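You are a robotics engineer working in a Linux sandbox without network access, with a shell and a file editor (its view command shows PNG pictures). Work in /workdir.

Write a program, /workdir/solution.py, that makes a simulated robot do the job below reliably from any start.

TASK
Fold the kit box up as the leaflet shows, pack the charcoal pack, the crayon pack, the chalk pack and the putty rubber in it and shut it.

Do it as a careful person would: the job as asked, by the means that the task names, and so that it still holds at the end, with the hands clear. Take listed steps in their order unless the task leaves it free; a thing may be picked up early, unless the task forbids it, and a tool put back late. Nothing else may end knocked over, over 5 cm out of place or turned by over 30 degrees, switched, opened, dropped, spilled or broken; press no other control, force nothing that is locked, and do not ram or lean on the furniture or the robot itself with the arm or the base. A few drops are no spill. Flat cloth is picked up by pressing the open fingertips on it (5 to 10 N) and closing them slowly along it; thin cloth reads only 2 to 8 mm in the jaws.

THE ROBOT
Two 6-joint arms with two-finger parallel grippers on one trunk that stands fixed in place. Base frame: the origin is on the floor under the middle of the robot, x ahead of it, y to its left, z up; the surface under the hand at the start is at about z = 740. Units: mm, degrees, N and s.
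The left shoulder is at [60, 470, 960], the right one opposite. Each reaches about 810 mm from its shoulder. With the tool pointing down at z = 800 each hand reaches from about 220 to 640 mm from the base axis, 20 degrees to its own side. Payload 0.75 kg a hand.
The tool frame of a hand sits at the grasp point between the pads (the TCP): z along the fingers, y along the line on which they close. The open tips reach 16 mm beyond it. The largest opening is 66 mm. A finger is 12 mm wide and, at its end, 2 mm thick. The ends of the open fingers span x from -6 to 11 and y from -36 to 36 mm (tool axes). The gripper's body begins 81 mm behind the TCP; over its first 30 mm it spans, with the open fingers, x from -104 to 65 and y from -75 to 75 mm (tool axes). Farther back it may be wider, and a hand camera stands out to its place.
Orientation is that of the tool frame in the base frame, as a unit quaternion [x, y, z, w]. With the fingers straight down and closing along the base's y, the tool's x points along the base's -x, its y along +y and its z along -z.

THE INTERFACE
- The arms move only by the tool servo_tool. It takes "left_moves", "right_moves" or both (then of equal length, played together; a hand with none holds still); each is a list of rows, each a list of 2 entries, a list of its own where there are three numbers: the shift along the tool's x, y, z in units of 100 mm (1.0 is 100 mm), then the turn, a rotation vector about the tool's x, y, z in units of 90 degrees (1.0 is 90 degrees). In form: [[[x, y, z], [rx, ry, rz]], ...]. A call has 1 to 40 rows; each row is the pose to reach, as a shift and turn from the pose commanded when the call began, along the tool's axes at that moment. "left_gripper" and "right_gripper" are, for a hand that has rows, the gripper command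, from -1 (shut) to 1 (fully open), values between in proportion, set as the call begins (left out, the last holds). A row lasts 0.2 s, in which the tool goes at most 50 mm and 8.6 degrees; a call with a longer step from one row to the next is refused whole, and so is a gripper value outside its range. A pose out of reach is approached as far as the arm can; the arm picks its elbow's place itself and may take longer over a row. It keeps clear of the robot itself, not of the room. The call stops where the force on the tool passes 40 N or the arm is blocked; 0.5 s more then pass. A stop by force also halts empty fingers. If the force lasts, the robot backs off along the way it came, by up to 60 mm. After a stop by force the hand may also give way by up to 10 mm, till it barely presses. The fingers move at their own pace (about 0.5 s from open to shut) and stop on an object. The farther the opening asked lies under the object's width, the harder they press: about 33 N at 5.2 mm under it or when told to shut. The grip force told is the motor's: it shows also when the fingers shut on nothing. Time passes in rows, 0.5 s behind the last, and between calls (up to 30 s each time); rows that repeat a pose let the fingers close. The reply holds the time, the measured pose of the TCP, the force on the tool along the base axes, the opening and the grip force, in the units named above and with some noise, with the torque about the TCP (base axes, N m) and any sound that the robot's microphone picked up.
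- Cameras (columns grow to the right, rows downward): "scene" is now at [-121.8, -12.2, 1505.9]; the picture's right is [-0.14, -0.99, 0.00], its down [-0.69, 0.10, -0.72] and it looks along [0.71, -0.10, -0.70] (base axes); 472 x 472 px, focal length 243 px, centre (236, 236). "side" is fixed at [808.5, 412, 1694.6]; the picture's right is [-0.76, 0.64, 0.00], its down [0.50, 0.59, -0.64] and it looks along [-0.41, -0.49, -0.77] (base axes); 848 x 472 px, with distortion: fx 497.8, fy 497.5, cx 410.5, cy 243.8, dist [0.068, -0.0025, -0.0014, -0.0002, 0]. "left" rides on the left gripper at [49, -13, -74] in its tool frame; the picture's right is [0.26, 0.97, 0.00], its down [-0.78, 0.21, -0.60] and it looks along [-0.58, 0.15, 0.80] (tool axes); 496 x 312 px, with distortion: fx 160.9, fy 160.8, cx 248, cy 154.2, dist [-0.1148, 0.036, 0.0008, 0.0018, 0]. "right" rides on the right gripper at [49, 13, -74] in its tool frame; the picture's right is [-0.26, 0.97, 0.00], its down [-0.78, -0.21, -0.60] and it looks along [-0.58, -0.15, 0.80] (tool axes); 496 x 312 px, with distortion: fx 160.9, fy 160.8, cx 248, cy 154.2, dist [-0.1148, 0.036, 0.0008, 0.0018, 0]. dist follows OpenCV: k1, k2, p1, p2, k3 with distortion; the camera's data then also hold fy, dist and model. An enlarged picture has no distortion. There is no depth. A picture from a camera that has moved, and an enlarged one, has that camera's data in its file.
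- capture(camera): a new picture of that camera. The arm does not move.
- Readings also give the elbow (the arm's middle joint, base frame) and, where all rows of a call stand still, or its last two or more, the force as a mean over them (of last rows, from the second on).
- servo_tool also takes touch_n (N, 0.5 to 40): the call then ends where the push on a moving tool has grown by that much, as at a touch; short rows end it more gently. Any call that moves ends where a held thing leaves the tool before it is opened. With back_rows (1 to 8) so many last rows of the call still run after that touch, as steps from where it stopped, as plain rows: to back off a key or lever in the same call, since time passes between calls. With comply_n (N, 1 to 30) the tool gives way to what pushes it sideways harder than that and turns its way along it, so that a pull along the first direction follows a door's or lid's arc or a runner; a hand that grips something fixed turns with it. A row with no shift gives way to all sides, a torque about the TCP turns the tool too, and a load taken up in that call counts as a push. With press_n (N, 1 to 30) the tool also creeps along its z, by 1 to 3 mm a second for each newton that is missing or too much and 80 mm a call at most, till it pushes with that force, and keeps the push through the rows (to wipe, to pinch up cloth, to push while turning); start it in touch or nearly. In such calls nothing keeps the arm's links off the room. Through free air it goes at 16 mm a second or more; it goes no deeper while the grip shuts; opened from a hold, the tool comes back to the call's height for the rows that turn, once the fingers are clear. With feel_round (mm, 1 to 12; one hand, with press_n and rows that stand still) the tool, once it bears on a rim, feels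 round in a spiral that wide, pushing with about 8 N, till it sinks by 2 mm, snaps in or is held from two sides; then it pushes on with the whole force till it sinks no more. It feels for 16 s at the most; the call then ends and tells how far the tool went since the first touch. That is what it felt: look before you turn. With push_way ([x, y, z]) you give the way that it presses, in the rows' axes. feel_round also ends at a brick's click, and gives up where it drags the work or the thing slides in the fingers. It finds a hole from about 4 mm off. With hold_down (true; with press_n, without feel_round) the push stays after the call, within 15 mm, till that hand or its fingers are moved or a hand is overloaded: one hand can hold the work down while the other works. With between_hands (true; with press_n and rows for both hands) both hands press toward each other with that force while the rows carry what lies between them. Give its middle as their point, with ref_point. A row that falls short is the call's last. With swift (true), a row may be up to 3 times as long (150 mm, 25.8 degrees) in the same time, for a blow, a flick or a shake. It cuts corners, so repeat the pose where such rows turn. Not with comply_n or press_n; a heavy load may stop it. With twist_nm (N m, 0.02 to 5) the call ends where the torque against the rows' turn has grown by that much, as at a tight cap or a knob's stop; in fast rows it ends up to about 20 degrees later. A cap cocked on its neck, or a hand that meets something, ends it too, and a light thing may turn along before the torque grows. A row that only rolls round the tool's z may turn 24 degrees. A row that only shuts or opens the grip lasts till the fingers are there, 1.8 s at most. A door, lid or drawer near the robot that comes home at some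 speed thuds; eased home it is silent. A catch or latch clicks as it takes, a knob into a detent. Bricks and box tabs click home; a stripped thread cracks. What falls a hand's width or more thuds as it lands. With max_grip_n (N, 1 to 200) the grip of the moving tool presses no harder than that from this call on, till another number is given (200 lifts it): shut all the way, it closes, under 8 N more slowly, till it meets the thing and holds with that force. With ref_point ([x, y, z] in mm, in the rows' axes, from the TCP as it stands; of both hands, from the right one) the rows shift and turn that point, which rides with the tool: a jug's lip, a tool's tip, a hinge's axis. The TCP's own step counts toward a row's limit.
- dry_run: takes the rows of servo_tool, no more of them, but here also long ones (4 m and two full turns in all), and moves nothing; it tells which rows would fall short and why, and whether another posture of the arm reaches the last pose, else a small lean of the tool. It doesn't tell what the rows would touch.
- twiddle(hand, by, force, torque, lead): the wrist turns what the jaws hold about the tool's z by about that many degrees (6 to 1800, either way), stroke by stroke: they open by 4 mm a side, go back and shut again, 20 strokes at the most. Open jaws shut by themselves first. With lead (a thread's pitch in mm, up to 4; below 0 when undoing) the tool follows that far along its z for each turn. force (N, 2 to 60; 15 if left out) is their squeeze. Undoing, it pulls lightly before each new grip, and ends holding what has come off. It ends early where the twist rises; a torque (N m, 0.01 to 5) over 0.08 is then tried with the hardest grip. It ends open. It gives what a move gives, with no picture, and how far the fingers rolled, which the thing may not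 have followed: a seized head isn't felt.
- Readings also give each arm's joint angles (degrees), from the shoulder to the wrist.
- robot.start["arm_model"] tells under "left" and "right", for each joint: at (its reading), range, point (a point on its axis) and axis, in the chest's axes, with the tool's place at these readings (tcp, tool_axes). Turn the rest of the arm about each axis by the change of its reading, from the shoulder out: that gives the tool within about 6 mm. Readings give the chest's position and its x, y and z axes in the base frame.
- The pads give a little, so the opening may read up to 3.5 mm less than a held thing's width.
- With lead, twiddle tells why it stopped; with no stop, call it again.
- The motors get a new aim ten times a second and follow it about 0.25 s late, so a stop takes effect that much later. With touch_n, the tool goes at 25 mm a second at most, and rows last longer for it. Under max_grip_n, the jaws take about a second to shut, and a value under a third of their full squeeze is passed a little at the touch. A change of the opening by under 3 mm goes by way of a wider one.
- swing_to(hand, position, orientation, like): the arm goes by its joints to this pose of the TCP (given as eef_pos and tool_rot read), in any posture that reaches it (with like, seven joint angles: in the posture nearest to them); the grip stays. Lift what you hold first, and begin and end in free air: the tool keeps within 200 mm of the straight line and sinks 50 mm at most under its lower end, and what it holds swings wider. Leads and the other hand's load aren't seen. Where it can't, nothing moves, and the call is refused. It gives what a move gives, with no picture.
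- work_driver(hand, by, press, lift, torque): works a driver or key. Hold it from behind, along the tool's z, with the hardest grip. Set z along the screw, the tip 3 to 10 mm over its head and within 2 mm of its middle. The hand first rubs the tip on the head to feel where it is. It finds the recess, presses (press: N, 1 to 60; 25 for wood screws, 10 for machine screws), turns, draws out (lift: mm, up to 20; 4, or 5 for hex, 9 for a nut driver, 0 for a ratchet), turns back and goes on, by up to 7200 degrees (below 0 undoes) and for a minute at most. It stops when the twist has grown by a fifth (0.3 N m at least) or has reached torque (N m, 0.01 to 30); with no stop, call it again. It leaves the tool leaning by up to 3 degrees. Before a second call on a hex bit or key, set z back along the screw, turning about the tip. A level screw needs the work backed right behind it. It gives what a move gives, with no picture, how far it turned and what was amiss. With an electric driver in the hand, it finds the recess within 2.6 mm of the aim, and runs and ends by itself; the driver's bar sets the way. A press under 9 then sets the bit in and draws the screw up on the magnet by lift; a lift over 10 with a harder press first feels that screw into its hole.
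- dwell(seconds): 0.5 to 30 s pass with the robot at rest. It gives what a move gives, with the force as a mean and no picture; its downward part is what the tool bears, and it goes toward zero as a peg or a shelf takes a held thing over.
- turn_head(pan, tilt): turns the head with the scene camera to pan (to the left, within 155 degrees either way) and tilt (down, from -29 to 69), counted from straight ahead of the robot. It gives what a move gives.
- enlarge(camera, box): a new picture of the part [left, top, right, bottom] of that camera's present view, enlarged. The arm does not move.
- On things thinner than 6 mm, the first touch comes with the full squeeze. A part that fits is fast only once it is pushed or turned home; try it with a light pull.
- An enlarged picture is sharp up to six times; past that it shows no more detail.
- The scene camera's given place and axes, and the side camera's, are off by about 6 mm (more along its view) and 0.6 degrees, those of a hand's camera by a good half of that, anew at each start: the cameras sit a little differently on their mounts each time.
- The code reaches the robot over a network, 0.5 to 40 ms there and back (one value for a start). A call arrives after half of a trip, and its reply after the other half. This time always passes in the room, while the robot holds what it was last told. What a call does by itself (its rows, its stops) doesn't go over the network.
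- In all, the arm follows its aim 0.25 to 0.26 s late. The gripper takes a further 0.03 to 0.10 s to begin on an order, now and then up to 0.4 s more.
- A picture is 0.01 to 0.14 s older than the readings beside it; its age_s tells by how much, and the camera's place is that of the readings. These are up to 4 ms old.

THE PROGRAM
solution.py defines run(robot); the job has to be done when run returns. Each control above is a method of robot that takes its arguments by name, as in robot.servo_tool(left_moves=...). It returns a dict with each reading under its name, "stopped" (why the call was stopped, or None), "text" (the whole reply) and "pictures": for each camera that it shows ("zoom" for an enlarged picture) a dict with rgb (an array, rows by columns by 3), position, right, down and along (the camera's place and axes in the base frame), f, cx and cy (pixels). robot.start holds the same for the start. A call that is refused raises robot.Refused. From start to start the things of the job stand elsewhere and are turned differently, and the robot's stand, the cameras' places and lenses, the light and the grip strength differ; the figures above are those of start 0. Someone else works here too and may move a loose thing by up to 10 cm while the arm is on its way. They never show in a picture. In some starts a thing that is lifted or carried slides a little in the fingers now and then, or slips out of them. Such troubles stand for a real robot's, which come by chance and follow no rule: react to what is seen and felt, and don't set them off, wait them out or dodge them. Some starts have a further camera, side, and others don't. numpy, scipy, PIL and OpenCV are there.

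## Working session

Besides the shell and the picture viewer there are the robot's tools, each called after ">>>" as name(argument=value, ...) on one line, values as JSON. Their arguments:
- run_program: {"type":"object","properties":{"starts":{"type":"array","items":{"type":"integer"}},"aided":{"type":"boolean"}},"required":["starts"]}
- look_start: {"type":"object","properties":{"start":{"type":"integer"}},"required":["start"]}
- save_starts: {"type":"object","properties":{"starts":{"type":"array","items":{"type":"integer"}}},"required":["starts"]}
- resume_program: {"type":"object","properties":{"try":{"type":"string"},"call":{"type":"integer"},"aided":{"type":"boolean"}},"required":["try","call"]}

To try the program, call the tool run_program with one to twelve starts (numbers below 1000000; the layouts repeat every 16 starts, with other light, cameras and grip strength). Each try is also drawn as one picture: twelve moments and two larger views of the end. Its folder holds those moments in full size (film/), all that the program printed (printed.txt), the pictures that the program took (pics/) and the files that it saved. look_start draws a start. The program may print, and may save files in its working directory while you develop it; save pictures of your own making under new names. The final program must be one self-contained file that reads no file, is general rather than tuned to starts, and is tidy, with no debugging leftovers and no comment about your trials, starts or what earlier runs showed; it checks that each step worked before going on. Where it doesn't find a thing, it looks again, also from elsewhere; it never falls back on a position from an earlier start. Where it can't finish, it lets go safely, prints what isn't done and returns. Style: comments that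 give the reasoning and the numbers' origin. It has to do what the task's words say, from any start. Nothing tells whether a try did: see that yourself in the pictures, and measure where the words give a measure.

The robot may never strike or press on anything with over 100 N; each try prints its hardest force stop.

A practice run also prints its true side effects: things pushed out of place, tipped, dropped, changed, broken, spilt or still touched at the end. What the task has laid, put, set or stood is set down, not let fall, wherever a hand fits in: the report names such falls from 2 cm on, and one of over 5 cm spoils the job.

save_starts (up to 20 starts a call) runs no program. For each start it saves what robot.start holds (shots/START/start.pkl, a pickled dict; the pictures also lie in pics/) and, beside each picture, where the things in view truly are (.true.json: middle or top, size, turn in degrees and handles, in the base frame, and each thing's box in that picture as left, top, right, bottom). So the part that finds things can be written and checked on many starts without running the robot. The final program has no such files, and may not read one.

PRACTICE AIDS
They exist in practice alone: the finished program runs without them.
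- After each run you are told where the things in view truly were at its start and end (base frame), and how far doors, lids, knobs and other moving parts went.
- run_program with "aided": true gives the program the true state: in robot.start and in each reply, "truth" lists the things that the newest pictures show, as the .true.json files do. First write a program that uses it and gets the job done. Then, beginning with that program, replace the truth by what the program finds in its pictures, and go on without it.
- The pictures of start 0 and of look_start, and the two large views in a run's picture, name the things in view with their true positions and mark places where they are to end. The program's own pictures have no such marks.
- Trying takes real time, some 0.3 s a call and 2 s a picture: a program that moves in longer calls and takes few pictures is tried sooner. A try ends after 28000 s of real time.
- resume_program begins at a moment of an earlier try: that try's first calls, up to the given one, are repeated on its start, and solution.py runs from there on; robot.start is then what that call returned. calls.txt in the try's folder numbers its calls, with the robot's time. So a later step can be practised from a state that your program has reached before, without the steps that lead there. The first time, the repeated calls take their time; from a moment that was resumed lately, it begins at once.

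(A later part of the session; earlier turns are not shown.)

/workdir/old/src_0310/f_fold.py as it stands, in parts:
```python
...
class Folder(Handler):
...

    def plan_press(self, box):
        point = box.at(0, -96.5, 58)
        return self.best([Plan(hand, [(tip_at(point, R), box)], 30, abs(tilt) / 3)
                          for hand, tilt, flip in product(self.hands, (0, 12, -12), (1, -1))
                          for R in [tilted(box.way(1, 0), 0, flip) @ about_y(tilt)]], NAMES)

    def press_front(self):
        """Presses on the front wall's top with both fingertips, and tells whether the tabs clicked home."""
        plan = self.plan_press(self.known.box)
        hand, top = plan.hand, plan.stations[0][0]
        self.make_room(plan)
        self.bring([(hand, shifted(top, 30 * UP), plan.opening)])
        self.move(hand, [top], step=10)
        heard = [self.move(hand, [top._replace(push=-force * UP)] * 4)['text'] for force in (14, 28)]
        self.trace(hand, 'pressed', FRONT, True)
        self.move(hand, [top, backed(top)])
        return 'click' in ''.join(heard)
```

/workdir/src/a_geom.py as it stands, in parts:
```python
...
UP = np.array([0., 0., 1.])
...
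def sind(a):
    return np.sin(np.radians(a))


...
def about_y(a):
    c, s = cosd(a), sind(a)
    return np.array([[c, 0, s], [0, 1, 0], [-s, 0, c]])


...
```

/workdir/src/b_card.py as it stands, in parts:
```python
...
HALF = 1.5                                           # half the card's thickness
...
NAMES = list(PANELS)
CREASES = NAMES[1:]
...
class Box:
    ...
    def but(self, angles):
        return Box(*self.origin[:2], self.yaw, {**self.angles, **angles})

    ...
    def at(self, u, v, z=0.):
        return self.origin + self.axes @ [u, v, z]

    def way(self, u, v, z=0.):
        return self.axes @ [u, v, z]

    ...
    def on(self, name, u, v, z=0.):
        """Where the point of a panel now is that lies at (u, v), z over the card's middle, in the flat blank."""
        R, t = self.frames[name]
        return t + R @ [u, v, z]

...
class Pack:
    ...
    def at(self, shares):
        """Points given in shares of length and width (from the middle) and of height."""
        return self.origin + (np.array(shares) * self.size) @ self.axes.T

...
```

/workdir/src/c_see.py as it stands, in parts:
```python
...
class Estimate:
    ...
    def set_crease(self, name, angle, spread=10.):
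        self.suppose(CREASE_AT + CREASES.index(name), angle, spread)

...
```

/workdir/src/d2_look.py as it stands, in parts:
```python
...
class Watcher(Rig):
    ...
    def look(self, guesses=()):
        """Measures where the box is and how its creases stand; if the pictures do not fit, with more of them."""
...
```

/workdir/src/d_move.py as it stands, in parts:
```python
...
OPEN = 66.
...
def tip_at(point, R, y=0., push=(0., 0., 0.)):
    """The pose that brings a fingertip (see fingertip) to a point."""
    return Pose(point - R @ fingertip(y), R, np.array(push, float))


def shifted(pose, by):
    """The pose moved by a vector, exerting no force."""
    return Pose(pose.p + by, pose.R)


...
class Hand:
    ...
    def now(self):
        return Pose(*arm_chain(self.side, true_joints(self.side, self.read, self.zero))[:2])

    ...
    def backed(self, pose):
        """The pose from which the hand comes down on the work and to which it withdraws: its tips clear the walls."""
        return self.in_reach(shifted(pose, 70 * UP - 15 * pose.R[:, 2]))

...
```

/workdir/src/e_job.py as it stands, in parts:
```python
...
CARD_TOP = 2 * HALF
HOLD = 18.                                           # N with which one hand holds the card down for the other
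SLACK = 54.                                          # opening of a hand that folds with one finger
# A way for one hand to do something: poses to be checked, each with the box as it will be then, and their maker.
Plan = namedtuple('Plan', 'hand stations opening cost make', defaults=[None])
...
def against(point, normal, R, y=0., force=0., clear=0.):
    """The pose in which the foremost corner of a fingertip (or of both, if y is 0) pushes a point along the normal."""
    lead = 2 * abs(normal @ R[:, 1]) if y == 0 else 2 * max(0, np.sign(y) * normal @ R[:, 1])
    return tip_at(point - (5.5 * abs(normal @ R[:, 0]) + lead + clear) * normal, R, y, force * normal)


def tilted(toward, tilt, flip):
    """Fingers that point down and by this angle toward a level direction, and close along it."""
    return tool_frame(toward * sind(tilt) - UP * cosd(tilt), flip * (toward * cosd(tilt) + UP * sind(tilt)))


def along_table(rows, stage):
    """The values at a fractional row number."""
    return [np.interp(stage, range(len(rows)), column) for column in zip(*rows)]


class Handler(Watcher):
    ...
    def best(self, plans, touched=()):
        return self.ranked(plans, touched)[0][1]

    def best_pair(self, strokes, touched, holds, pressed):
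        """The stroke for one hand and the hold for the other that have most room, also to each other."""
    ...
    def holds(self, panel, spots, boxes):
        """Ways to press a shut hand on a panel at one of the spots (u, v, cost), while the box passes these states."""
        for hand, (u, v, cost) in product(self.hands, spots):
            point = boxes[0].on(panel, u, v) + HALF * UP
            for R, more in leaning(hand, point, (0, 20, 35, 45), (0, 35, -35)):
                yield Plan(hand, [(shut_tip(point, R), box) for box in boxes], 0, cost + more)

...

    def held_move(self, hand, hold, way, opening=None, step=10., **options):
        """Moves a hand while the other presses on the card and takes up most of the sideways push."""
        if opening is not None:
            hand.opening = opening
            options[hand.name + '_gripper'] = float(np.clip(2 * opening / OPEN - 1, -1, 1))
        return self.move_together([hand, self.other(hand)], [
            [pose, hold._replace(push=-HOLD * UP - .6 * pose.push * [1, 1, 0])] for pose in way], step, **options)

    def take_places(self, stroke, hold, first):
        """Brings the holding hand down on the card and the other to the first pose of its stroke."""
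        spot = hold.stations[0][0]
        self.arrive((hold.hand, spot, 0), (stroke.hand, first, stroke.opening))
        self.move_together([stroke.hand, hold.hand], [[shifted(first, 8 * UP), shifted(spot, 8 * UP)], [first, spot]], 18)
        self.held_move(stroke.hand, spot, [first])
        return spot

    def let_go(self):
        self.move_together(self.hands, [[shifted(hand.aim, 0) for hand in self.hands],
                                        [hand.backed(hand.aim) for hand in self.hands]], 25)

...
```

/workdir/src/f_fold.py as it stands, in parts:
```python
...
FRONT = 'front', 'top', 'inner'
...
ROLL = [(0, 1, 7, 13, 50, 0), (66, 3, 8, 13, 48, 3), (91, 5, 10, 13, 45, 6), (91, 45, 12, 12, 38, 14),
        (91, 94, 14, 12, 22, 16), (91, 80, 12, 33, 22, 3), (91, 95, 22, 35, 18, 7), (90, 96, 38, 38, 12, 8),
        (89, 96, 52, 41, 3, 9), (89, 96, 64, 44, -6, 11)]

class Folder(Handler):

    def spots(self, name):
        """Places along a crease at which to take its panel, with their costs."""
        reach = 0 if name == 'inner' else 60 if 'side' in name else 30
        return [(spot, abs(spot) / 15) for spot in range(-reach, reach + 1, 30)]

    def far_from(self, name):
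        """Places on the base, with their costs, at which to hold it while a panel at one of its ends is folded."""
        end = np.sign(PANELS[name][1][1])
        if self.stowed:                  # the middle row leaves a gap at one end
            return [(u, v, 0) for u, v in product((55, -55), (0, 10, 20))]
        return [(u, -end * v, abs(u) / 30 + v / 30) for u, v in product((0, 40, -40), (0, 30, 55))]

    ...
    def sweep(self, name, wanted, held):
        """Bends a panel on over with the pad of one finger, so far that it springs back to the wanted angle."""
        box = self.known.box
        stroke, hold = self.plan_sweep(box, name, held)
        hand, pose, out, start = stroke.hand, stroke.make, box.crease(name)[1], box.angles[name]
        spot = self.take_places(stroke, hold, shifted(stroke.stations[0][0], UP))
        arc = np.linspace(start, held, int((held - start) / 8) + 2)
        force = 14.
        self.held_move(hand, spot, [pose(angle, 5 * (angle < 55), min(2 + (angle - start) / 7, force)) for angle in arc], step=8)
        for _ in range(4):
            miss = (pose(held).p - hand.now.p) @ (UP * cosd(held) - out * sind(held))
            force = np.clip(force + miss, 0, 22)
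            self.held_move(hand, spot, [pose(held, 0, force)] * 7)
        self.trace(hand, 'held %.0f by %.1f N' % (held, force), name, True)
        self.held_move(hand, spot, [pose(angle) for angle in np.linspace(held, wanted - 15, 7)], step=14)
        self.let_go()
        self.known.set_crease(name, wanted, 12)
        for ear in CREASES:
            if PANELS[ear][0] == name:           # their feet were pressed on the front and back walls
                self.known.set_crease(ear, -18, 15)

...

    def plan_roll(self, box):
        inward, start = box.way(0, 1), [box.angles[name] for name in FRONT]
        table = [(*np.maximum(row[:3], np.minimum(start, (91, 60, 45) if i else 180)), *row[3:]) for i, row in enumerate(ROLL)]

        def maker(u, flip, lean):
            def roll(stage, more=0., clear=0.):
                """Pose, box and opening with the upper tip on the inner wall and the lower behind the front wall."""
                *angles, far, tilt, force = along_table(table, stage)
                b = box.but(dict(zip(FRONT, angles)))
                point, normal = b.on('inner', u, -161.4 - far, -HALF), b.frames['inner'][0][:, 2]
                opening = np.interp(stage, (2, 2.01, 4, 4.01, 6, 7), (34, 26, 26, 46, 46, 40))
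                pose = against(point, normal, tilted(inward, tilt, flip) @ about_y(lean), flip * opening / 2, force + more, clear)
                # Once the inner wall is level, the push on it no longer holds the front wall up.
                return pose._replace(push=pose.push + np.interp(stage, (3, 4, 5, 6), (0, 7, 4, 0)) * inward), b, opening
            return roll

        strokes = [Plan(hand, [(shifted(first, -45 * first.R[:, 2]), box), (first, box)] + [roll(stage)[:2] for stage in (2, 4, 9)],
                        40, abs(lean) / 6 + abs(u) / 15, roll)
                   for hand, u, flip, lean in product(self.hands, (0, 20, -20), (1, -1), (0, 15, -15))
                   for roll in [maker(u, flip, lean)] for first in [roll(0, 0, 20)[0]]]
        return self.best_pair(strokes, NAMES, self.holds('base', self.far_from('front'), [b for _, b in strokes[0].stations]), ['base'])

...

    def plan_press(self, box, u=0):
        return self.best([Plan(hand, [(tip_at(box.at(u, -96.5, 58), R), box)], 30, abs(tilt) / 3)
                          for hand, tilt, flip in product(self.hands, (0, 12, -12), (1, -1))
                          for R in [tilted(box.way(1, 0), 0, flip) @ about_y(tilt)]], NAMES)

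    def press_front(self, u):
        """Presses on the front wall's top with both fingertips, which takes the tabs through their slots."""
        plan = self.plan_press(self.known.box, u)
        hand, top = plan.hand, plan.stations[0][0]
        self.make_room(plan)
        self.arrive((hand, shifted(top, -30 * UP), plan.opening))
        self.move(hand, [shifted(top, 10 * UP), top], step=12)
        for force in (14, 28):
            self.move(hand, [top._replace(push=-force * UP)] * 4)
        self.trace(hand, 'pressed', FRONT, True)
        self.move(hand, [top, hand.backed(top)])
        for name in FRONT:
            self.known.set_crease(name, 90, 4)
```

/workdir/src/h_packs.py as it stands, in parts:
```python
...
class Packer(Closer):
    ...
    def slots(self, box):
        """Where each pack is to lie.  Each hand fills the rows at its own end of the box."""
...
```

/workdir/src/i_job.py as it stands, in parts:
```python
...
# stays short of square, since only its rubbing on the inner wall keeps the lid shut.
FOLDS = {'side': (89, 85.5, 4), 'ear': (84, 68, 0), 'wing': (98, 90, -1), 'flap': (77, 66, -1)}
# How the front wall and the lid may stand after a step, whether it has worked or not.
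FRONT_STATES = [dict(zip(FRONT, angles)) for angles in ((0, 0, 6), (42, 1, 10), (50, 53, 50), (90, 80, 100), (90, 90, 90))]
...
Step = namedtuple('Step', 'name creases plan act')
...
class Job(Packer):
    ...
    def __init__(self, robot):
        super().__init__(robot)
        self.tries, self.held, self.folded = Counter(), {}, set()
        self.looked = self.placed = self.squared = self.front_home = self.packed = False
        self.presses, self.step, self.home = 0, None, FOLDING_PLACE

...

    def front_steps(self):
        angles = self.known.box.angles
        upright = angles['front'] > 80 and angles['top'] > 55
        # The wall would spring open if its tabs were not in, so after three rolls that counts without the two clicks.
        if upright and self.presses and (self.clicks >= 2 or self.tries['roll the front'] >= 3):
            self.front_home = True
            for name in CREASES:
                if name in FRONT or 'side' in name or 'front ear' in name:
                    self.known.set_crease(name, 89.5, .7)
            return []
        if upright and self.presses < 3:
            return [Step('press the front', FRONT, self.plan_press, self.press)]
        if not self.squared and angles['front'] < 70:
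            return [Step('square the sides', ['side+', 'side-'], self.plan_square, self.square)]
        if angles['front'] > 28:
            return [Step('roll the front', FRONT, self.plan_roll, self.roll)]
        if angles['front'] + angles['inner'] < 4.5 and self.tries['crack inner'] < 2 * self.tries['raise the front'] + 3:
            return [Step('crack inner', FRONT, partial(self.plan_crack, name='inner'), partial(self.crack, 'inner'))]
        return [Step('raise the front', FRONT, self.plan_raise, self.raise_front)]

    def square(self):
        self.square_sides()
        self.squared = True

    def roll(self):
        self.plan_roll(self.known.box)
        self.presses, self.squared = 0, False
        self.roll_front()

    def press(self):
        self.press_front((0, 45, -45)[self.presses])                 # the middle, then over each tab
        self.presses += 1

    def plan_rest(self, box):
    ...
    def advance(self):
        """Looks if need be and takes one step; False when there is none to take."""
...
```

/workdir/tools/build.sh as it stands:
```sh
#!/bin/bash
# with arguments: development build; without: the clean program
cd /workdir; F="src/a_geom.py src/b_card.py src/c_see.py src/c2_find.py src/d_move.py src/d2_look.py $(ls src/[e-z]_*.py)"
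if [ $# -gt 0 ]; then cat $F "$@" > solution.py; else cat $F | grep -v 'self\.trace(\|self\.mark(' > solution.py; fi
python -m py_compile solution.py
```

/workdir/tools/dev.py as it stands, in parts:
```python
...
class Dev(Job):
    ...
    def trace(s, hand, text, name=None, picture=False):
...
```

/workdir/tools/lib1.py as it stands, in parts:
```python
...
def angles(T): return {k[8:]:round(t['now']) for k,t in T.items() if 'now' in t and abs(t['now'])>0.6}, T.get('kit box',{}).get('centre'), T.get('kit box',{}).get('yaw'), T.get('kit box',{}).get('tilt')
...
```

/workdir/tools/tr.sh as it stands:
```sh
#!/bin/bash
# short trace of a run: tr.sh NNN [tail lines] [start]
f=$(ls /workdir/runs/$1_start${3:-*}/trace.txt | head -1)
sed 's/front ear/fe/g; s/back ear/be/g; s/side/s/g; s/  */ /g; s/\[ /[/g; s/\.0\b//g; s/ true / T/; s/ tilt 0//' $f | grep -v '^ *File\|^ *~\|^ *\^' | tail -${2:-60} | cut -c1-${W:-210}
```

```bash
cd /workdir; python - <<'E'
p='src/f_fold.py'; s=open(p).read()
a=s.index("    def plan_roll"); b=s.index("    def plan_press")
s=s[:a]+'''    def pincher(self, box, u, flip, lean):
        def pinch(v, height, opening, down=0., out=0.):
            """The fingers straddle the front wall, leaning in so that the inner one touches with its tip at v."""
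            R = tilted(box.way(0, 1), -8, flip) @ about_y(lean)
            return tip_at(box.at(u, v, height + 5.5 * abs(sind(lean))), R, flip * opening / 2, box.way(0, -out, -down))
        return pinch

    def plan_roll(self, box):
        """A wall that stands has been rolled before and is only seated again."""
        inward, start = box.way(0, 1), [box.angles[name] for name in FRONT]
        table = [(*np.maximum(row[:3], np.minimum(start, (91, 60, 45) if i else 180)), *row[3:]) for i, row in enumerate(ROLL)]

        def maker(u, flip, lean):
            def roll(stage, more=0., clear=0.):
                """Pose, box and opening with the upper tip on the inner wall and the lower behind the front wall."""
                *angles, far, tilt, force = along_table(table, stage)
                b = box.but(dict(zip(FRONT, angles)))
                point, normal = b.on('inner', u, -161.4 - far, -HALF), b.frames['inner'][0][:, 2]
                opening = np.interp(stage, (2, 2.01, 4, 4.01, 6, 6.01), (34, 26, 26, 46, 46, 40))
                pose = against(point, normal, tilted(inward, tilt, flip) @ about_y(lean), flip * opening / 2, force + more, clear)
                # Once the inner wall is level, the push on it no longer holds the front wall up.
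                return pose._replace(push=pose.push + np.interp(stage, (3, 4, 5, 6), (0, 7, 4, 0)) * inward), b, opening
            return roll

        strokes, seated = [], box.but(dict.fromkeys(FRONT, 90))
        for hand, u, flip, lean in product(self.hands, (0, 20, -20), (1, -1), (0, 15, -15)):
            roll, pinch = maker(u, flip, lean), self.pincher(box, u, flip, lean)
            first = roll(0, 0, 20)[0]
            stations = [(shifted(first, -45 * first.R[:, 2]), box), (first, box)] + [roll(stage)[:2] for stage in (2, 4, 7)]
            strokes.append(Plan(hand, stations * (not stands(box)) + [(pinch(-76, 5, 40), seated), (pinch(-93.5, 5, 24), seated)],
                                40, abs(lean) / 6 + abs(u) / 15, (roll, pinch)))
        return self.best_pair(strokes, NAMES, self.holds('base', self.far_from('front'), [box, seated]), ['base'])

    def roll_front(self):
        """Raises the front wall, and rolls its top and the inner wall over the ears till the tabs are home."""
        stroke, hold = self.plan_roll(self.known.box)
        hand, (roll, pinch) = stroke.hand, stroke.make
        spot = self.take_places(stroke, hold, stroke.stations[0][0])

        def follow(stages, more=0.):
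            self.held_move(hand, spot, [roll(stage, more)[0] for stage in stages], roll(stages[-1])[2], hold_n=FIRM, max_grip_n=200)

        if not stands(self.known.box):
            self.held_move(hand, spot, [stroke.stations[1][0]], roll(0)[2], step=18)
            follow(np.linspace(0, 2, 8))
            self.trace(hand, 'upright', FRONT + ('front ear+', 'front ear-', 'side+', 'side-'), True)
            follow(np.linspace(2.1, 4, 12))
            more, (pose, bent, _) = 0., roll(4)
            for _ in range(5):
                self.trace(hand, 'top by %.0f' % more, FRONT + ('front ear+', 'front ear-', 'side+', 'side-'), True)
                miss = (pose.p - hand.now.p) @ bent.frames['inner'][0][:, 2]
                if miss < 2:
                    break
                more = min(more + miss, 8)
                follow([4] * 9, more)
            follow([4.5, 5, 5.5, 6])
            self.trace(hand, 'slid', FRONT, True)
            follow([6.5, 7, 7.5, 8, 8.5, 9, 9, 9])
            self.trace(hand, 'rolled', FRONT, True)
        self.seat_front(hand, spot, pinch)

    def seat_front(self, hand, spot, pinch):
        """The tabs scrape the base from 21 degrees on, and only a pinch at the wall's foot gets them over their slots.

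        The pinch also keeps them from dropping, so then one fingertip holds the wall there and strokes it down.
        """
        go = partial(self.held_move, hand, spot, step=4, hold_n=FIRM)
        go([pinch(-76, 4, 40, 8, 8)] * 3, 40, max_grip_n=200)
        self.trace(hand, 'low', FRONT, True)
        go([pinch(v, 5, v + 107.5, 2, 10) for v in (-76, -81, -87, -92) + (-93.5,) * 6], 0, step=7)
        self.trace(hand, 'pinched', FRONT, True)
        go([pinch(-93.5, 6, 14, 0, 18)] * 2)
        go([pinch(-93.5, 6, 24, 0, 18)] * 4 + [pinch(-93.5, 6, 24, 10, 22)] * 8 + [pinch(-93.5, 3, 24, 14, 22)] * 6, 24, step=6)
        self.trace(hand, 'one finger', FRONT, True)
        for _ in range(3):
            if self.clicks < 2:
                go([pinch(-93.5, 3, 24, 0, 7)] + [pinch(-93.5, 17, 24, -4, 7)] * 3 + [pinch(-93.5, 17, 24, 0, 22)] * 3
                   + [pinch(-93.5, 11, 24, 14, 22)] * 6 + [pinch(-93.5, 3, 24, 14, 22)] * 3, step=3)
                self.trace(hand, 'stroked', FRONT, True)
        go([pinch(-93.5, 5, 24)] * 2)
        go([hand.aim] * 2 + [hand.backed(hand.aim)], OPEN, step=20)
        self.let_go()
        for name, angle in zip(FRONT, (90, 80, 100)):
            self.known.set_crease(name, angle, 8)

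'''+s[b:]
s=s.replace('''

class Folder(Handler):
''','''

def stands(box):
    """Whether the front wall is up with the inner wall down behind it, as it stays only while the tabs bear on the base."""
    return box.angles['front'] > 80 and box.angles['top'] + box.angles['inner'] > 160


class Folder(Handler):
''',1)
s=s.replace('''            force = np.clip(force + miss, 0, 22)
            self.held_move(hand, spot, [pose(held, 0, force)] * 7)''','''            force = np.clip(force + miss, 0, 26)
            self.held_move(hand, spot, [pose(held, 0, force)] * (14 if 'side' in name else 7))''')
open(p,'w').write(s)

p='src/e_job.py'; s=open(p).read()
s=s.replace('''HOLD = 18.                                           # N with which one hand holds the card down for the other
''','''HOLD, FIRM = 18., 25.                                # N with which one hand holds the card down for the other
''')
s=s.replace("def held_move(self, hand, hold, way, opening=None, step=10., **options):","def held_move(self, hand, hold, way, opening=None, step=10., hold_n=HOLD, **options):")
s=s.replace("hold._replace(push=-HOLD * UP - .6","hold._replace(push=-hold_n * UP - .6")
open(p,'w').write(s)

p='src/i_job.py'; s=open(p).read()
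s=s.replace("FOLDS = {'side': (89, 85.5, 4), 'ear': (84, 68, 0),","FOLDS = {'side': (91, 87, 3), 'ear': (87, 70, 0),")
a=s.index("    def front_steps"); b=s.index("    def square(self)")
s=s[:a]+'''    def front_steps(self):
        box = self.known.box
        if stands(box):
            # The wall soon springs open if its tabs are not in, so after four seatings it counts without the two clicks.
            if self.presses and (self.clicks >= 2 or self.seatings >= 4):
                self.front_home = True
                for name in CREASES:
                    if name in FRONT or 'side' in name or 'front ear' in name:
                        self.known.set_crease(name, 89.5, .7)
                return []
            if not self.presses:
                return [Step('press the front', FRONT, self.plan_press, self.press)]
            return [Step('seat the front', FRONT, self.plan_roll, self.roll)]
        self.clicks = self.seatings = 0
        if not self.squared and box.angles['front'] < 70:
            return [Step('square the sides', ['side+', 'side-'], self.plan_square, self.square)]
        if box.angles['front'] > 28:
            return [Step('roll the front', FRONT, self.plan_roll, self.roll)]
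        if box.angles['front'] + box.angles['inner'] < 4.5 and self.tries['crack inner'] < 2 * self.tries['raise the front'] + 3:
            return [Step('crack inner', FRONT, partial(self.plan_crack, name='inner'), partial(self.crack, 'inner'))]
        return [Step('raise the front', FRONT, self.plan_raise, self.raise_front)]

'''+s[b:]
s=s.replace('''        self.presses, self.squared = 0, False
        self.roll_front()
''','''        self.pressed = self.squared = False
        self.roll_front()
        self.seatings += 1
''')
s=s.replace('''        self.press_front((0, 45, -45)[self.presses])                 # the middle, then over each tab
        self.presses += 1
''','''        self.press_front()
        self.pressed = True
''')
s=s.replace("self.presses and (self.clicks","self.pressed and (self.clicks").replace("if not self.presses:","if not self.pressed:")
s=s.replace("self.looked = self.placed = self.squared = self.front_home","self.looked = self.placed = self.squared = self.pressed = self.front_home")
s=s.replace("self.presses, self.step, self.home = 0,","self.seatings, self.step, self.home = 0,")
open(p,'w').write(s)
p='src/f_fold.py'; s=open(p).read()
s=s.replace("""    def plan_press(self, box, u=0):
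        return self.best([Plan(hand, [(tip_at(box.at(u, -96.5, 58), R), box)]""","""    def plan_press(self, box):
        return self.best([Plan(hand, [(tip_at(box.at(0, -96.5, 58), R), box)]""")
s=s.replace("def press_front(self, u):","def press_front(self):").replace("self.plan_press(self.known.box, u)","self.plan_press(self.known.box)")
open(p,'w').write(s)
E
cat > tools/x1.py <<'E'
FIX = True
@quiet
def run(robot):
    d = Dev(robot, ('072_start400', 354)); d.seatings = 0; d.pressed = False
    def stop(hand, spot, pinch):
        d.held_move(hand, spot, [shifted(hand.aim, 0)] * 2, OPEN)
        d.let_go()
        for name, angle in zip(FRONT, (50, 53, 50)): d.known.set_crease(name, angle, 8)
    d.seat_front = stop
    d.roll_front(); del d.seat_front
    d.looked = False; d.squared = True
    for _ in range(2): d.advance()
    d.look(FRONT_STATES); d.roll(); d.looked = False; d.advance()
E
tools/build.sh tools/dev.py tools/x1.py
```

```text
(no output)
```

>>> resume_program(try="072_start400", call=354, aided=true)

```text
start 400: the program ran to its end; ended at 942 s after 122 calls; force stops 0; side effects: none; picture: runs/076_start400/film.png
truly, at the start (base frame, mm): kit box middle [452.0, -152.0, 741.0], turned -159.0 degrees; charcoal pack middle [364.0, 344.0, 749.0], turned 132.0 degrees; kit box inside top [452.0, -154.0, 743.0], turned -159.0 degrees; crayon pack middle [479.0, 149.0, 748.0], turned 43.0 degrees; chalk pack middle [350.0, -507.0, 750.0], turned 50.0 degrees; putty rubber middle [405.0, -616.0, 749.0], turned -128.0 degrees; kit box right front ear middle [292.0, -76.0, 741.0], turned to -0.0 degrees (shut 90.0, open 0.0); kit box inner wall middle [386.0, 24.0, 741.0], turned to 0.0 degrees (shut 90.0, open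 0.0); kit box wall top middle [396.0, -4.0, 741.0], turned to -0.0 degrees (shut 90.0, open 0.0); kit box front wall middle [407.0, -32.0, 741.0], turned to -0.0 degrees (shut 90.0, open 0.0); kit box right back ear middle [381.0, -315.0, 741.0], turned to 0.0 degrees (shut 90.0, open 0.0); kit box right lid wing middle [435.0, -430.0, 741.0], turned to 0.0 degrees (shut 90.0, open 0.0); kit box back wall middle [497.0, -272.0, 741.0], turned to -0.0 degrees (shut 90.0, open 0.0); kit box lid middle [540.0, -387.0, 741.0], turned to 0.0 degrees (shut 90.0, open 0.0); kit box right side middle [336.0, -195.0, 741.0], turned to 0.0 degrees (shut 90.0, open 0.0); kit box left front ear middle [522.0, 11.0, 741.0], turned to -0.0 degrees (shut 90.0, open 0.0)
truly, at the end (base frame, mm): kit box middle [416.0, 40.0, 742.0], turned -174.0 degrees; charcoal pack middle [369.0, 440.0, 749.0], turned -180.0 degrees; kit box inside top [416.0, 38.0, 743.0], turned -174.0 degrees; crayon pack middle [553.0, 418.0, 748.0], turned 90.0 degrees; chalk pack middle [350.0, -507.0, 750.0], turned 50.0 degrees; putty rubber middle [405.0, -616.0, 749.0], turned -128.0 degrees; kit box wall top middle [405.0, 138.0, 795.0], turned to 90.2 degrees (shut 90.0, open 0.0); kit box inner wall middle [405.0, 134.0, 768.0], turned to 89.0 degrees (shut 90.0, open 0.0); kit box front wall middle [405.0, 141.0, 768.0], turned to 89.5 degrees (shut 90.0, open 0.0); kit box right back ear middle [361.0, -69.0, 768.0], turned to 83.2 degrees (shut 90.0, open 0.0); kit box left front ear middle [472.0, 145.0, 768.0], turned to 89.6 degrees (shut 90.0, open 0.0); kit box right front ear middle [338.0, 130.0, 768.0], turned to 89.6 degrees (shut 90.0, open 0.0); kit box right lid wing middle [332.0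, -226.0, 742.0], turned to 0.3 degrees (shut 90.0, open 0.0); kit box back wall middle [431.0, -88.0, 741.0], turned to -0.0 degrees (shut 90.0, open 0.0); kit box left side middle [512.0, 51.0, 768.0], turned to 89.8 degrees (shut 90.0, open 0.0); kit box right side middle [320.0, 29.0, 768.0], turned to 89.8 degrees (shut 90.0, open 0.0)
truly, parts that move: kit box right front ear turns from 90 (shut) to 0 (open) degrees: -0 at the start, -0 to 104.3 on the way, 89.6 at the end; kit box inner wall turns from 90 (shut) to 0 (open) degrees: 0 at the start, 0 to 111.1 on the way, 89 at the end; kit box wall top turns from 90 (shut) to 0 (open) degrees: -0 at the start, -0 to 97.4 on the way, 90.2 at the end; kit box front wall turns from 90 (shut) to 0 (open) degrees: -0 at the start, -0 to 91.4 on the way, 89.5 at the end; kit box right back ear turns from 90 (shut) to 0 (open) degrees: 0 at the start, 0 to 83.4 on the way, 83.2 at the end; kit box right lid wing turns from 90 (shut) to 0 (open) degrees: 0 at the start, 0 to 0.3 on the way, 0.3 at the end; kit box back wall turns from 90 (shut) to 0 (open) degrees: -0 at the start, -0.2 to 0.2 on the way, -0 at the end; kit box lid turns from 90 (shut) to 0 (open) degrees: 0 at the start, -0.1 to 0.1 on the way, -0.1 at the end
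```

```bash
cd /workdir; W=200 tools/tr.sh 076
```

```text
[358] confirm 0.5 267/349 90/98
[363] l upright: e [-1. -1. -0.] F [8. -8. 4.] w 33.4 g 0 front=90.5 top=5.6 inner=11.2 fe+=90 fe-=90 s+=85 s-=87
[365] l top by 0: e [-1. -4. 7.] F [12. -16. 23.] w 25.2 g 0 front=91.4 top=67.1 inner=19.6 fe+=103 fe-=112 s+=85 s-=86
[367] l top by 5: e [-1. -4. 6.] F [7. -15. 26.] w 25.1 g 0 front=91.1 top=70.6 inner=19.3 fe+=103 fe-=107 s+=86 s-=86
[369] l top by 8: e [-2. -4. 5.] F [12. -16. 27.] w 25.7 g 0 front=91.1 top=73.4 inner=17.5 fe+=104 fe-=107 s+=87 s-=87
[371] l top by 8: e [-2. -4. 5.] F [9. -14. 27.] w 25.3 g 0 front=91.1 top=76.4 inner=17 fe+=104 fe-=108 s+=88 s-=88
[373] l top by 8: e [-2. -4. 4.] F [9. -14. 26.] w 25.3 g 0 front=91.1 top=78.7 inner=16.5 fe+=104 fe-=108 s+=88 s-=89
[376] l slid: e [-0. -1. -1.] F [6. -5. 6.] w 46.2 g 1 front=90.4 top=96.7 inner=21.3
[378] l rolled: e [-0. -1. 1.] F [7. -4. 5.] w 40.9 g 2 front=90.3 top=97.4 inner=60.3
[390] look [423. 38.] -174 err [6.4 0.7] 0.4 | s+ 88/89 | s- 82/88 | fe+ 84/86 | front 52/52 | top 50/54 | inner 33/28
== 390 t=788 real=80 roll the front
[394] confirm 0.1 246/328 170/187
[399] l upright: e [-1. -3. -3.] F [7. -7. 5.] w 34.5 g 1 front=82.9 top=66.1 inner=31.2 fe+=89 fe-=89 s+=88 s-=87
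[401] l top by 0: e [1. -2. -4.] F [7. -6. 7.] w 26.7 g 2 front=88 top=92.2 inner=45.1 fe+=90 fe-=90 s+=89 s-=89
[403] l slid: e [1. -1. -1.] F [8. -5. 5.] w 46.9 g 2 front=85.7 top=79.1 inner=53.2
[405] l rolled: e [0. -2. -0.] F [7. -5. 7.] w 40.7 g 2 front=88.9 top=96.6 inner=63.3
[407] l low: e [0. -2. -1.] F [7. -6. 10.] w 40.4 g 1 front=88.9 top=96.2 inner=63.7
[409] l pinched: e [-1. -0. -0.] F [-10. 16. -4.] w 9.8 g 24 front=90.5 top=69 inner=111.1
[412] l one finger: e [-0. -4. 0.] F [1. 8. 17.] w 25.4 g 4 front=89.8 top=74.2 inner=106
TEXT 413 ['heard: click, click']
[414] l stroked: e [3. -4. 0.] F [10. 0. 20.] w 24.7 g 2 front=89.6 top=81.1 inner=99.4
[426] look [423. 40.] -174 err [6. 1.5] 0.5 | s- 82/90 FIX | fe+ 84/90 | fe- 86/90 | front 89/90 | top 69/81 FIX | inner 100/98
== 426 t=856 real=180 press the front
[429] confirm 2.5 236/256 183/187
[433] l pressed: e [0. -1. -2.] F [-5. 6. 28.] w 30 g 0 front=89.5 top=91.8 inner=87.5
[443] look [423. 40.] -173 err [6.9 0.9] 0.5 | fe+ 84/90 | fe- 86/90 | top 86/92 | inner 90/88
[447] confirm 2 262/311 160/183
[451] l low: e [0. -2. -1.] F [0. 1. 11.] w 40.2 g 1 front=89.5 top=91.8 inner=87.5
[453] l pinched: e [0. -0. -1.] F [-10. 16. -5.] w 9.7 g 24 front=90.5 top=91.6 inner=89
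[456] l one finger: e [0. -3. 0.] F [4. 5. 16.] w 25.7 g 4 front=89.5 top=90.4 inner=90.1
[468] look [423. 40.] -173 err [7.1 1.4] 0.6 | fe+ 84/90 | fe- 86/90 | top 69/89 FIX | inner 100/90 FIX
== 468 t=926 real=269 press the front
[471] confirm 0.2 262/283 156/189
[475] l pressed: e [1. 0. -2.] F [-6. 7. 29.] w 30 g 0 front=90.2 top=90.2 inner=89
```

```bash
cd /workdir; python - <<'E'
p='src/f_fold.py'; s=open(p).read()
s=s.replace("return box.angles['front'] > 80 and box.angles['top'] + box.angles['inner'] > 160","return box.angles['front'] > 75")
s=s.replace('''"""Whether the front wall is up with the inner wall down behind it, as it stays only while the tabs bear on the base."""''','''"""Whether the front wall is up; unless the inner wall is down behind it, it springs back to about 50 degrees."""''')
open(p,'w').write(s)
E
for s in 400 401 403 405 406 407 413 414; do echo "## $s: $(grep -c '\] look' runs/072_start$s/trace.txt) looks;" $(grep -o "^\[[0-9]*\] look.*FIX\|LOOK FAILED\|MEASURE FAILED.*" runs/072_start$s/trace.txt | python3 -c "
import sys,re
for l in sys.stdin:
    l=l.strip().replace('front ear','fe').replace('back ear','be').replace('side','s')
    p=l.split(' | ')
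    print(p[0].split()[0], *[x[:-4] for x in p[1:] if x.endswith('FIX')] or [l], end='; ')
"); done; grep -h "^[a-z].*: " runs/072_start*/trace.txt | grep -v "stopped in row" | sort | uniq -c
```

```text
## 400: 28 looks; [222] s- 89/78; [391] top 70/50 inner 45/64; [481] inner 65/56; [616] top 45/52 inner 68/61; [661] top 41/52 inner 69/56;
## 401: 40 looks; [224] s+ 4/13; [270] s- 89/80; [512] s- 82/90 fe- 83/90 inner 100/108; [529] top 87/70 inner 90/107; [546] top 87/70 inner 90/107; [563] top 88/70 inner 90/107; [597] inner 101/109; [614] top 89/70 inner 91/108; [631] top 87/70 inner 90/108; [648] top 88/70 inner 90/107; [682] inner 100/109; [699] top 86/70 inner 91/108; [721] top 89/70 inner 90/107; [788] front 89/51 top 69/52 inner 107/65;
## 403: 36 looks; [262] s+ 89/81; [366] fe- -4/4; [492] inner 23/10; [513] top 6/1; [822] inner 61/54;
## 405: 30 looks; [220] s- 88/80; [389] top 5/1; [427] fe+ 83/90 top 74/83; [756] flap 74/87;
## 406: 35 looks; [406] s- 87/79; [490] top 6/1; [524] top 52/32 inner 51/71; [613] top 54/32 inner 51/71; [632] top 53/32 inner 52/71; [748] top 53/32 inner 51/71; [793] top 42/32 inner 63/71;
## 407: 31 looks; [186] s- 88/80; [413] top 5/1; [447] top 59/46 inner 50/63; [492] top 63/46 inner 46/62; [582] top 64/46 inner 44/62; [627] top 58/46 inner 52/63; [672] top 59/46 inner 49/60;
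## 413: 31 looks; [280] s- 90/80; [388] s- 82/89; [431] top 5/1; [465] top 57/27 inner 47/75; [664] top 41/28 inner 63/75;
## 414: 31 looks; [255] s- 89/80; [459] top 47/36 inner 59/70; [478] top 47/36 inner 59/70; [522] top 47/37 inner 61/70; [592] inner 59/70; [636] inner 85/70; [701] top 47/37 inner 57/69; [726] top 53/37 inner 16/70;
      2 between steps: there is no place where the hands can pack the charcoal pack
      1 fold front ear+: a pose is out of reach
      1 fold side-: the hands are in each other's way
      1 hook back ear-: the hands are in each other's way
      1 move the chalk pack: the pack is not in the right hand
      1 move the putty rubber: the pack is not in the right hand
      1 square the sides: the hands are in each other's way
```

```bash
cd /workdir; sed -n 140,291p src/c_see.py
```

```text
            total = np.c_[np.zeros(len(profile)), np.cumsum(profile, 1)]
            return (total[:, k + last + 1] - total[:, k + first]) / (last - first + 1)

        # Card inside and blue table outside; the robot is neither, but grey.
        fits = (mean(warmth, -8, -3) > -.14) & (mean(warmth, 3, 8) < .82 * TABLE_WARMTH) & (mean(light, 3, 8) > -1.8)
        return np.where(fits, (mean(warmth, 1, 3) - mean(warmth, -3, -1)) / TABLE_WARMTH, 0)

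    def match(self, view, reach):
        """Looks for each edge point within reach pixels, and keeps those that are found."""
        self.wanted = self.index
        if not len(self.index):
            return
        offsets = np.arange(-reach, reach + .1, .5)
        score = self.evidence(view, offsets)
        best = np.argmax(score * (1 - .4 * (offsets / reach) ** 2), 1)
        rows, j = np.arange(len(best)), np.clip(best, 1, len(offsets) - 2)
        a, b, c = score[rows, j - 1], score[rows, j], score[rows, j + 1]
        shift = offsets[j] + .5 * np.clip(.5 * (a - c) / np.minimum(a - 2 * b + c, -1e-6), -1, 1)
        good = (j == best) & (b > .12)
        self.found = self.pixel + shift[:, None] * self.across
        self.keep(good)

    def keep(self, which):
        self.index, self.face, self.across, self.found = (
            values[which] for values in (self.index, self.face, self.across, self.found))


def equations(view, outline, state, scale):
    """Normal equations for the state from one view, and the misses in pixels.  Misses beyond scale count little."""
    pose, box = view.pose(state), box_of(state)
    points, _, normal = box.edges()
    points = points[outline.index] + outline.face[:, None] * normal[outline.index]
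    miss = np.sum(outline.across * (view.pixels(pose, points) - outline.found), 1)
    seen = (points - pose[0]) @ pose[1]
    # Change of the miss per mm that the point moves.
    slope = (np.c_[outline.across, -np.sum(outline.across * seen[:, :2], 1) / seen[:, 2]]
             * (view.f / seen[:, 2:])) @ pose[1].T
    by_camera = -np.c_[slope, np.radians(np.cross(points - pose[0], slope))]
    J = np.zeros((len(miss), len(state)))
    for i in view.unknowns():
        moved = view.pose(state + .01 * (np.arange(len(state)) == i))
        J[:, i] = by_camera @ np.r_[moved[0] - pose[0], turn_of(moved[1] @ pose[1].T)] / .01
    J[:, BOX_AT:CREASE_AT] = np.c_[slope[:, :2], np.radians(np.cross(points - box.origin, slope)[:, 2])]
    for i, name in enumerate(CREASES):
        point, out, up = box.crease(name)
        J[:, CREASE_AT + i] = (np.radians(np.cross(points - point, slope) @ np.cross(out, up))
                               * MOVED_BY[EDGE_PANEL[outline.index], i])
    weight = 1 / (1 + (miss / scale) ** 2) ** 2 / (1.5 * scale) ** 2
    # Each picture has a small pose error of its own (play in the joints), which no number of edge points averages out.
    own = np.array([.3] * 3 + [.02] * 3 if view.camera == 'scene' else [.7] * 3 + [.15] * 3)
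    shared = J.T @ (weight[:, None] * by_camera)
    takes = shared @ np.linalg.inv(by_camera.T @ (weight[:, None] * by_camera) + np.diag(own ** -2))
    return (J.T @ (weight[:, None] * J) - takes @ shared.T,
            J.T @ (weight * miss) - takes @ (by_camera.T @ (weight * miss)), miss)


class Estimate:
    """The state with its covariance; each look at the box corrects both (an iterated Kalman update)."""

    def __init__(self):
        self.state, self.cov = np.zeros(len(SPREAD)), np.diag(SPREAD ** 2)
        self.built = None, None

    @property
    def box(self):
        if not np.array_equal(self.built[0], self.state):
            self.built = self.state.copy(), box_of(self.state)
        return self.built[1]

    def suppose(self, index, value, spread):
        """Forgets what was known of one unknown."""
        self.cov[index], self.cov[:, index] = 0, 0
        self.state[index], self.cov[index, index] = value, spread ** 2

    def place_box(self, x, y, yaw, spread=10.):
        for i, (value, s) in enumerate(((x, spread), (y, spread), (yaw, spread / 3))):
            self.suppose(BOX_AT + i, value, s)

    def set_crease(self, name, angle, spread=10.):
        self.suppose(CREASE_AT + CREASES.index(name), angle, spread)

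    def loosen(self, index, spread):
        """Adds to the doubt about one unknown."""
        self.cov[index, index] += spread ** 2

    def promise(self, view):
        """The information that a view is expected to give."""
        return equations(view, Outline(view, view.pose(self.state), self.box), self.state, 1.5)[0]

    def fit(self, views, reaches, first=None):
        """State and covariance that fit the views, and the numbers of the edge points wanted and of those that fit."""
        state, known = (self.state if first is None else first).copy(), np.linalg.inv(self.cov)
        for reach in reaches:
            outlines = [Outline(view, view.pose(state), box_of(state)) for view in views]
            for view, outline in zip(views, outlines):
                outline.match(view, reach)
            for scale in (max(reach / 2.5, 1), max(reach / 5, .8)):
                parts = [equations(view, outline, state, scale) for view, outline in zip(views, outlines)]
                information = known + sum(part[0] for part in parts)
                state -= np.linalg.solve(information, known @ (state - self.state) + sum(part[1] for part in parts))
        return (state, np.linalg.inv(information), np.concatenate([outline.wanted for outline in outlines]),
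                np.concatenate([outline.index[np.abs(part[2]) < 1.8] for outline, part in zip(outlines, parts)]))

    def scan(self, views, state, guesses):
        """Tries the doubtful creases at all angles, and the guesses for several at once, against the box's silhouette.

        The edge fit only finds what is near the estimate; this finds a fold that has not turned out as meant.
        """
        shadows, spread = [Silhouette(view, view.pose(state)) for view in views], np.sqrt(np.diag(self.cov))

        def worth(trial):
            off = (trial - self.state)[CREASE_AT:] / np.maximum(spread[CREASE_AT:], 2)
            box = box_of(trial)
            return sum(shadow.cover(box) for shadow in shadows) - 25 * np.sum(np.log(1 + off ** 2))

        def changed(angles):
            trial = state.copy()
            trial[[CREASE_AT + CREASES.index(name) for name in angles]] = list(angles.values())
            return trial

        doubtful = [name for name in CREASES if spread[CREASE_AT + CREASES.index(name)] > 3]
        state = max([state] + [changed(guess) for guess in guesses], key=worth)
        for name in doubtful:
            state = max([state] + [changed({name: angle}) for angle in range(-48 * ('ear' in name), 125, 6)], key=worth)
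        for step, name in product((6, 3, 3), doubtful):
            angle = state[CREASE_AT + CREASES.index(name)]
            state = max([state, changed({name: angle - step}), changed({name: angle + step})], key=worth)
        return state


class Silhouette:
    """A view as votes: card speaks for the box being in front of a pixel, table against it."""

    def __init__(self, view, pose):
        self.view, self.pose = view, pose
        pixels = np.dstack(np.meshgrid(*(np.arange(0., n, 2) for n in view.size)))
        kinds, rays = view.kinds(pixels), view.rays(pose, pixels.reshape(-1, 2))
        points = pose[0] + rays * ((TABLE + 30 - pose[0][2]) / np.minimum(rays[:, 2:], -.05))
        self.votes = np.float32(kinds == 0) - np.float32(kinds == 1)
        self.votes[view.hidden(pose, points).reshape(kinds.shape)] = 0

    def cover(self, box):
        """The sum of the votes, in pixels, that the box would cover."""
        points, _, normal = box.edges()
        shape = np.zeros(self.votes.shape, np.uint8)
        ahead = (points - self.pose[0]) @ self.pose[1][:, 2] > 15
        for face in (HALF, -HALF):
            pixels = np.int32(self.view.pixels(self.pose, (points + face * normal)[ahead]) * 8)
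            for outline in np.split(pixels, np.nonzero(np.diff(EDGE_PANEL[ahead]))[0] + 1):
                if len(outline) > 2:
                    cv2.fillConvexPoly(shape, cv2.convexHull(outline), 1, shift=4)
        return 4 * cv2.sumElems(self.votes * shape)[0]
```

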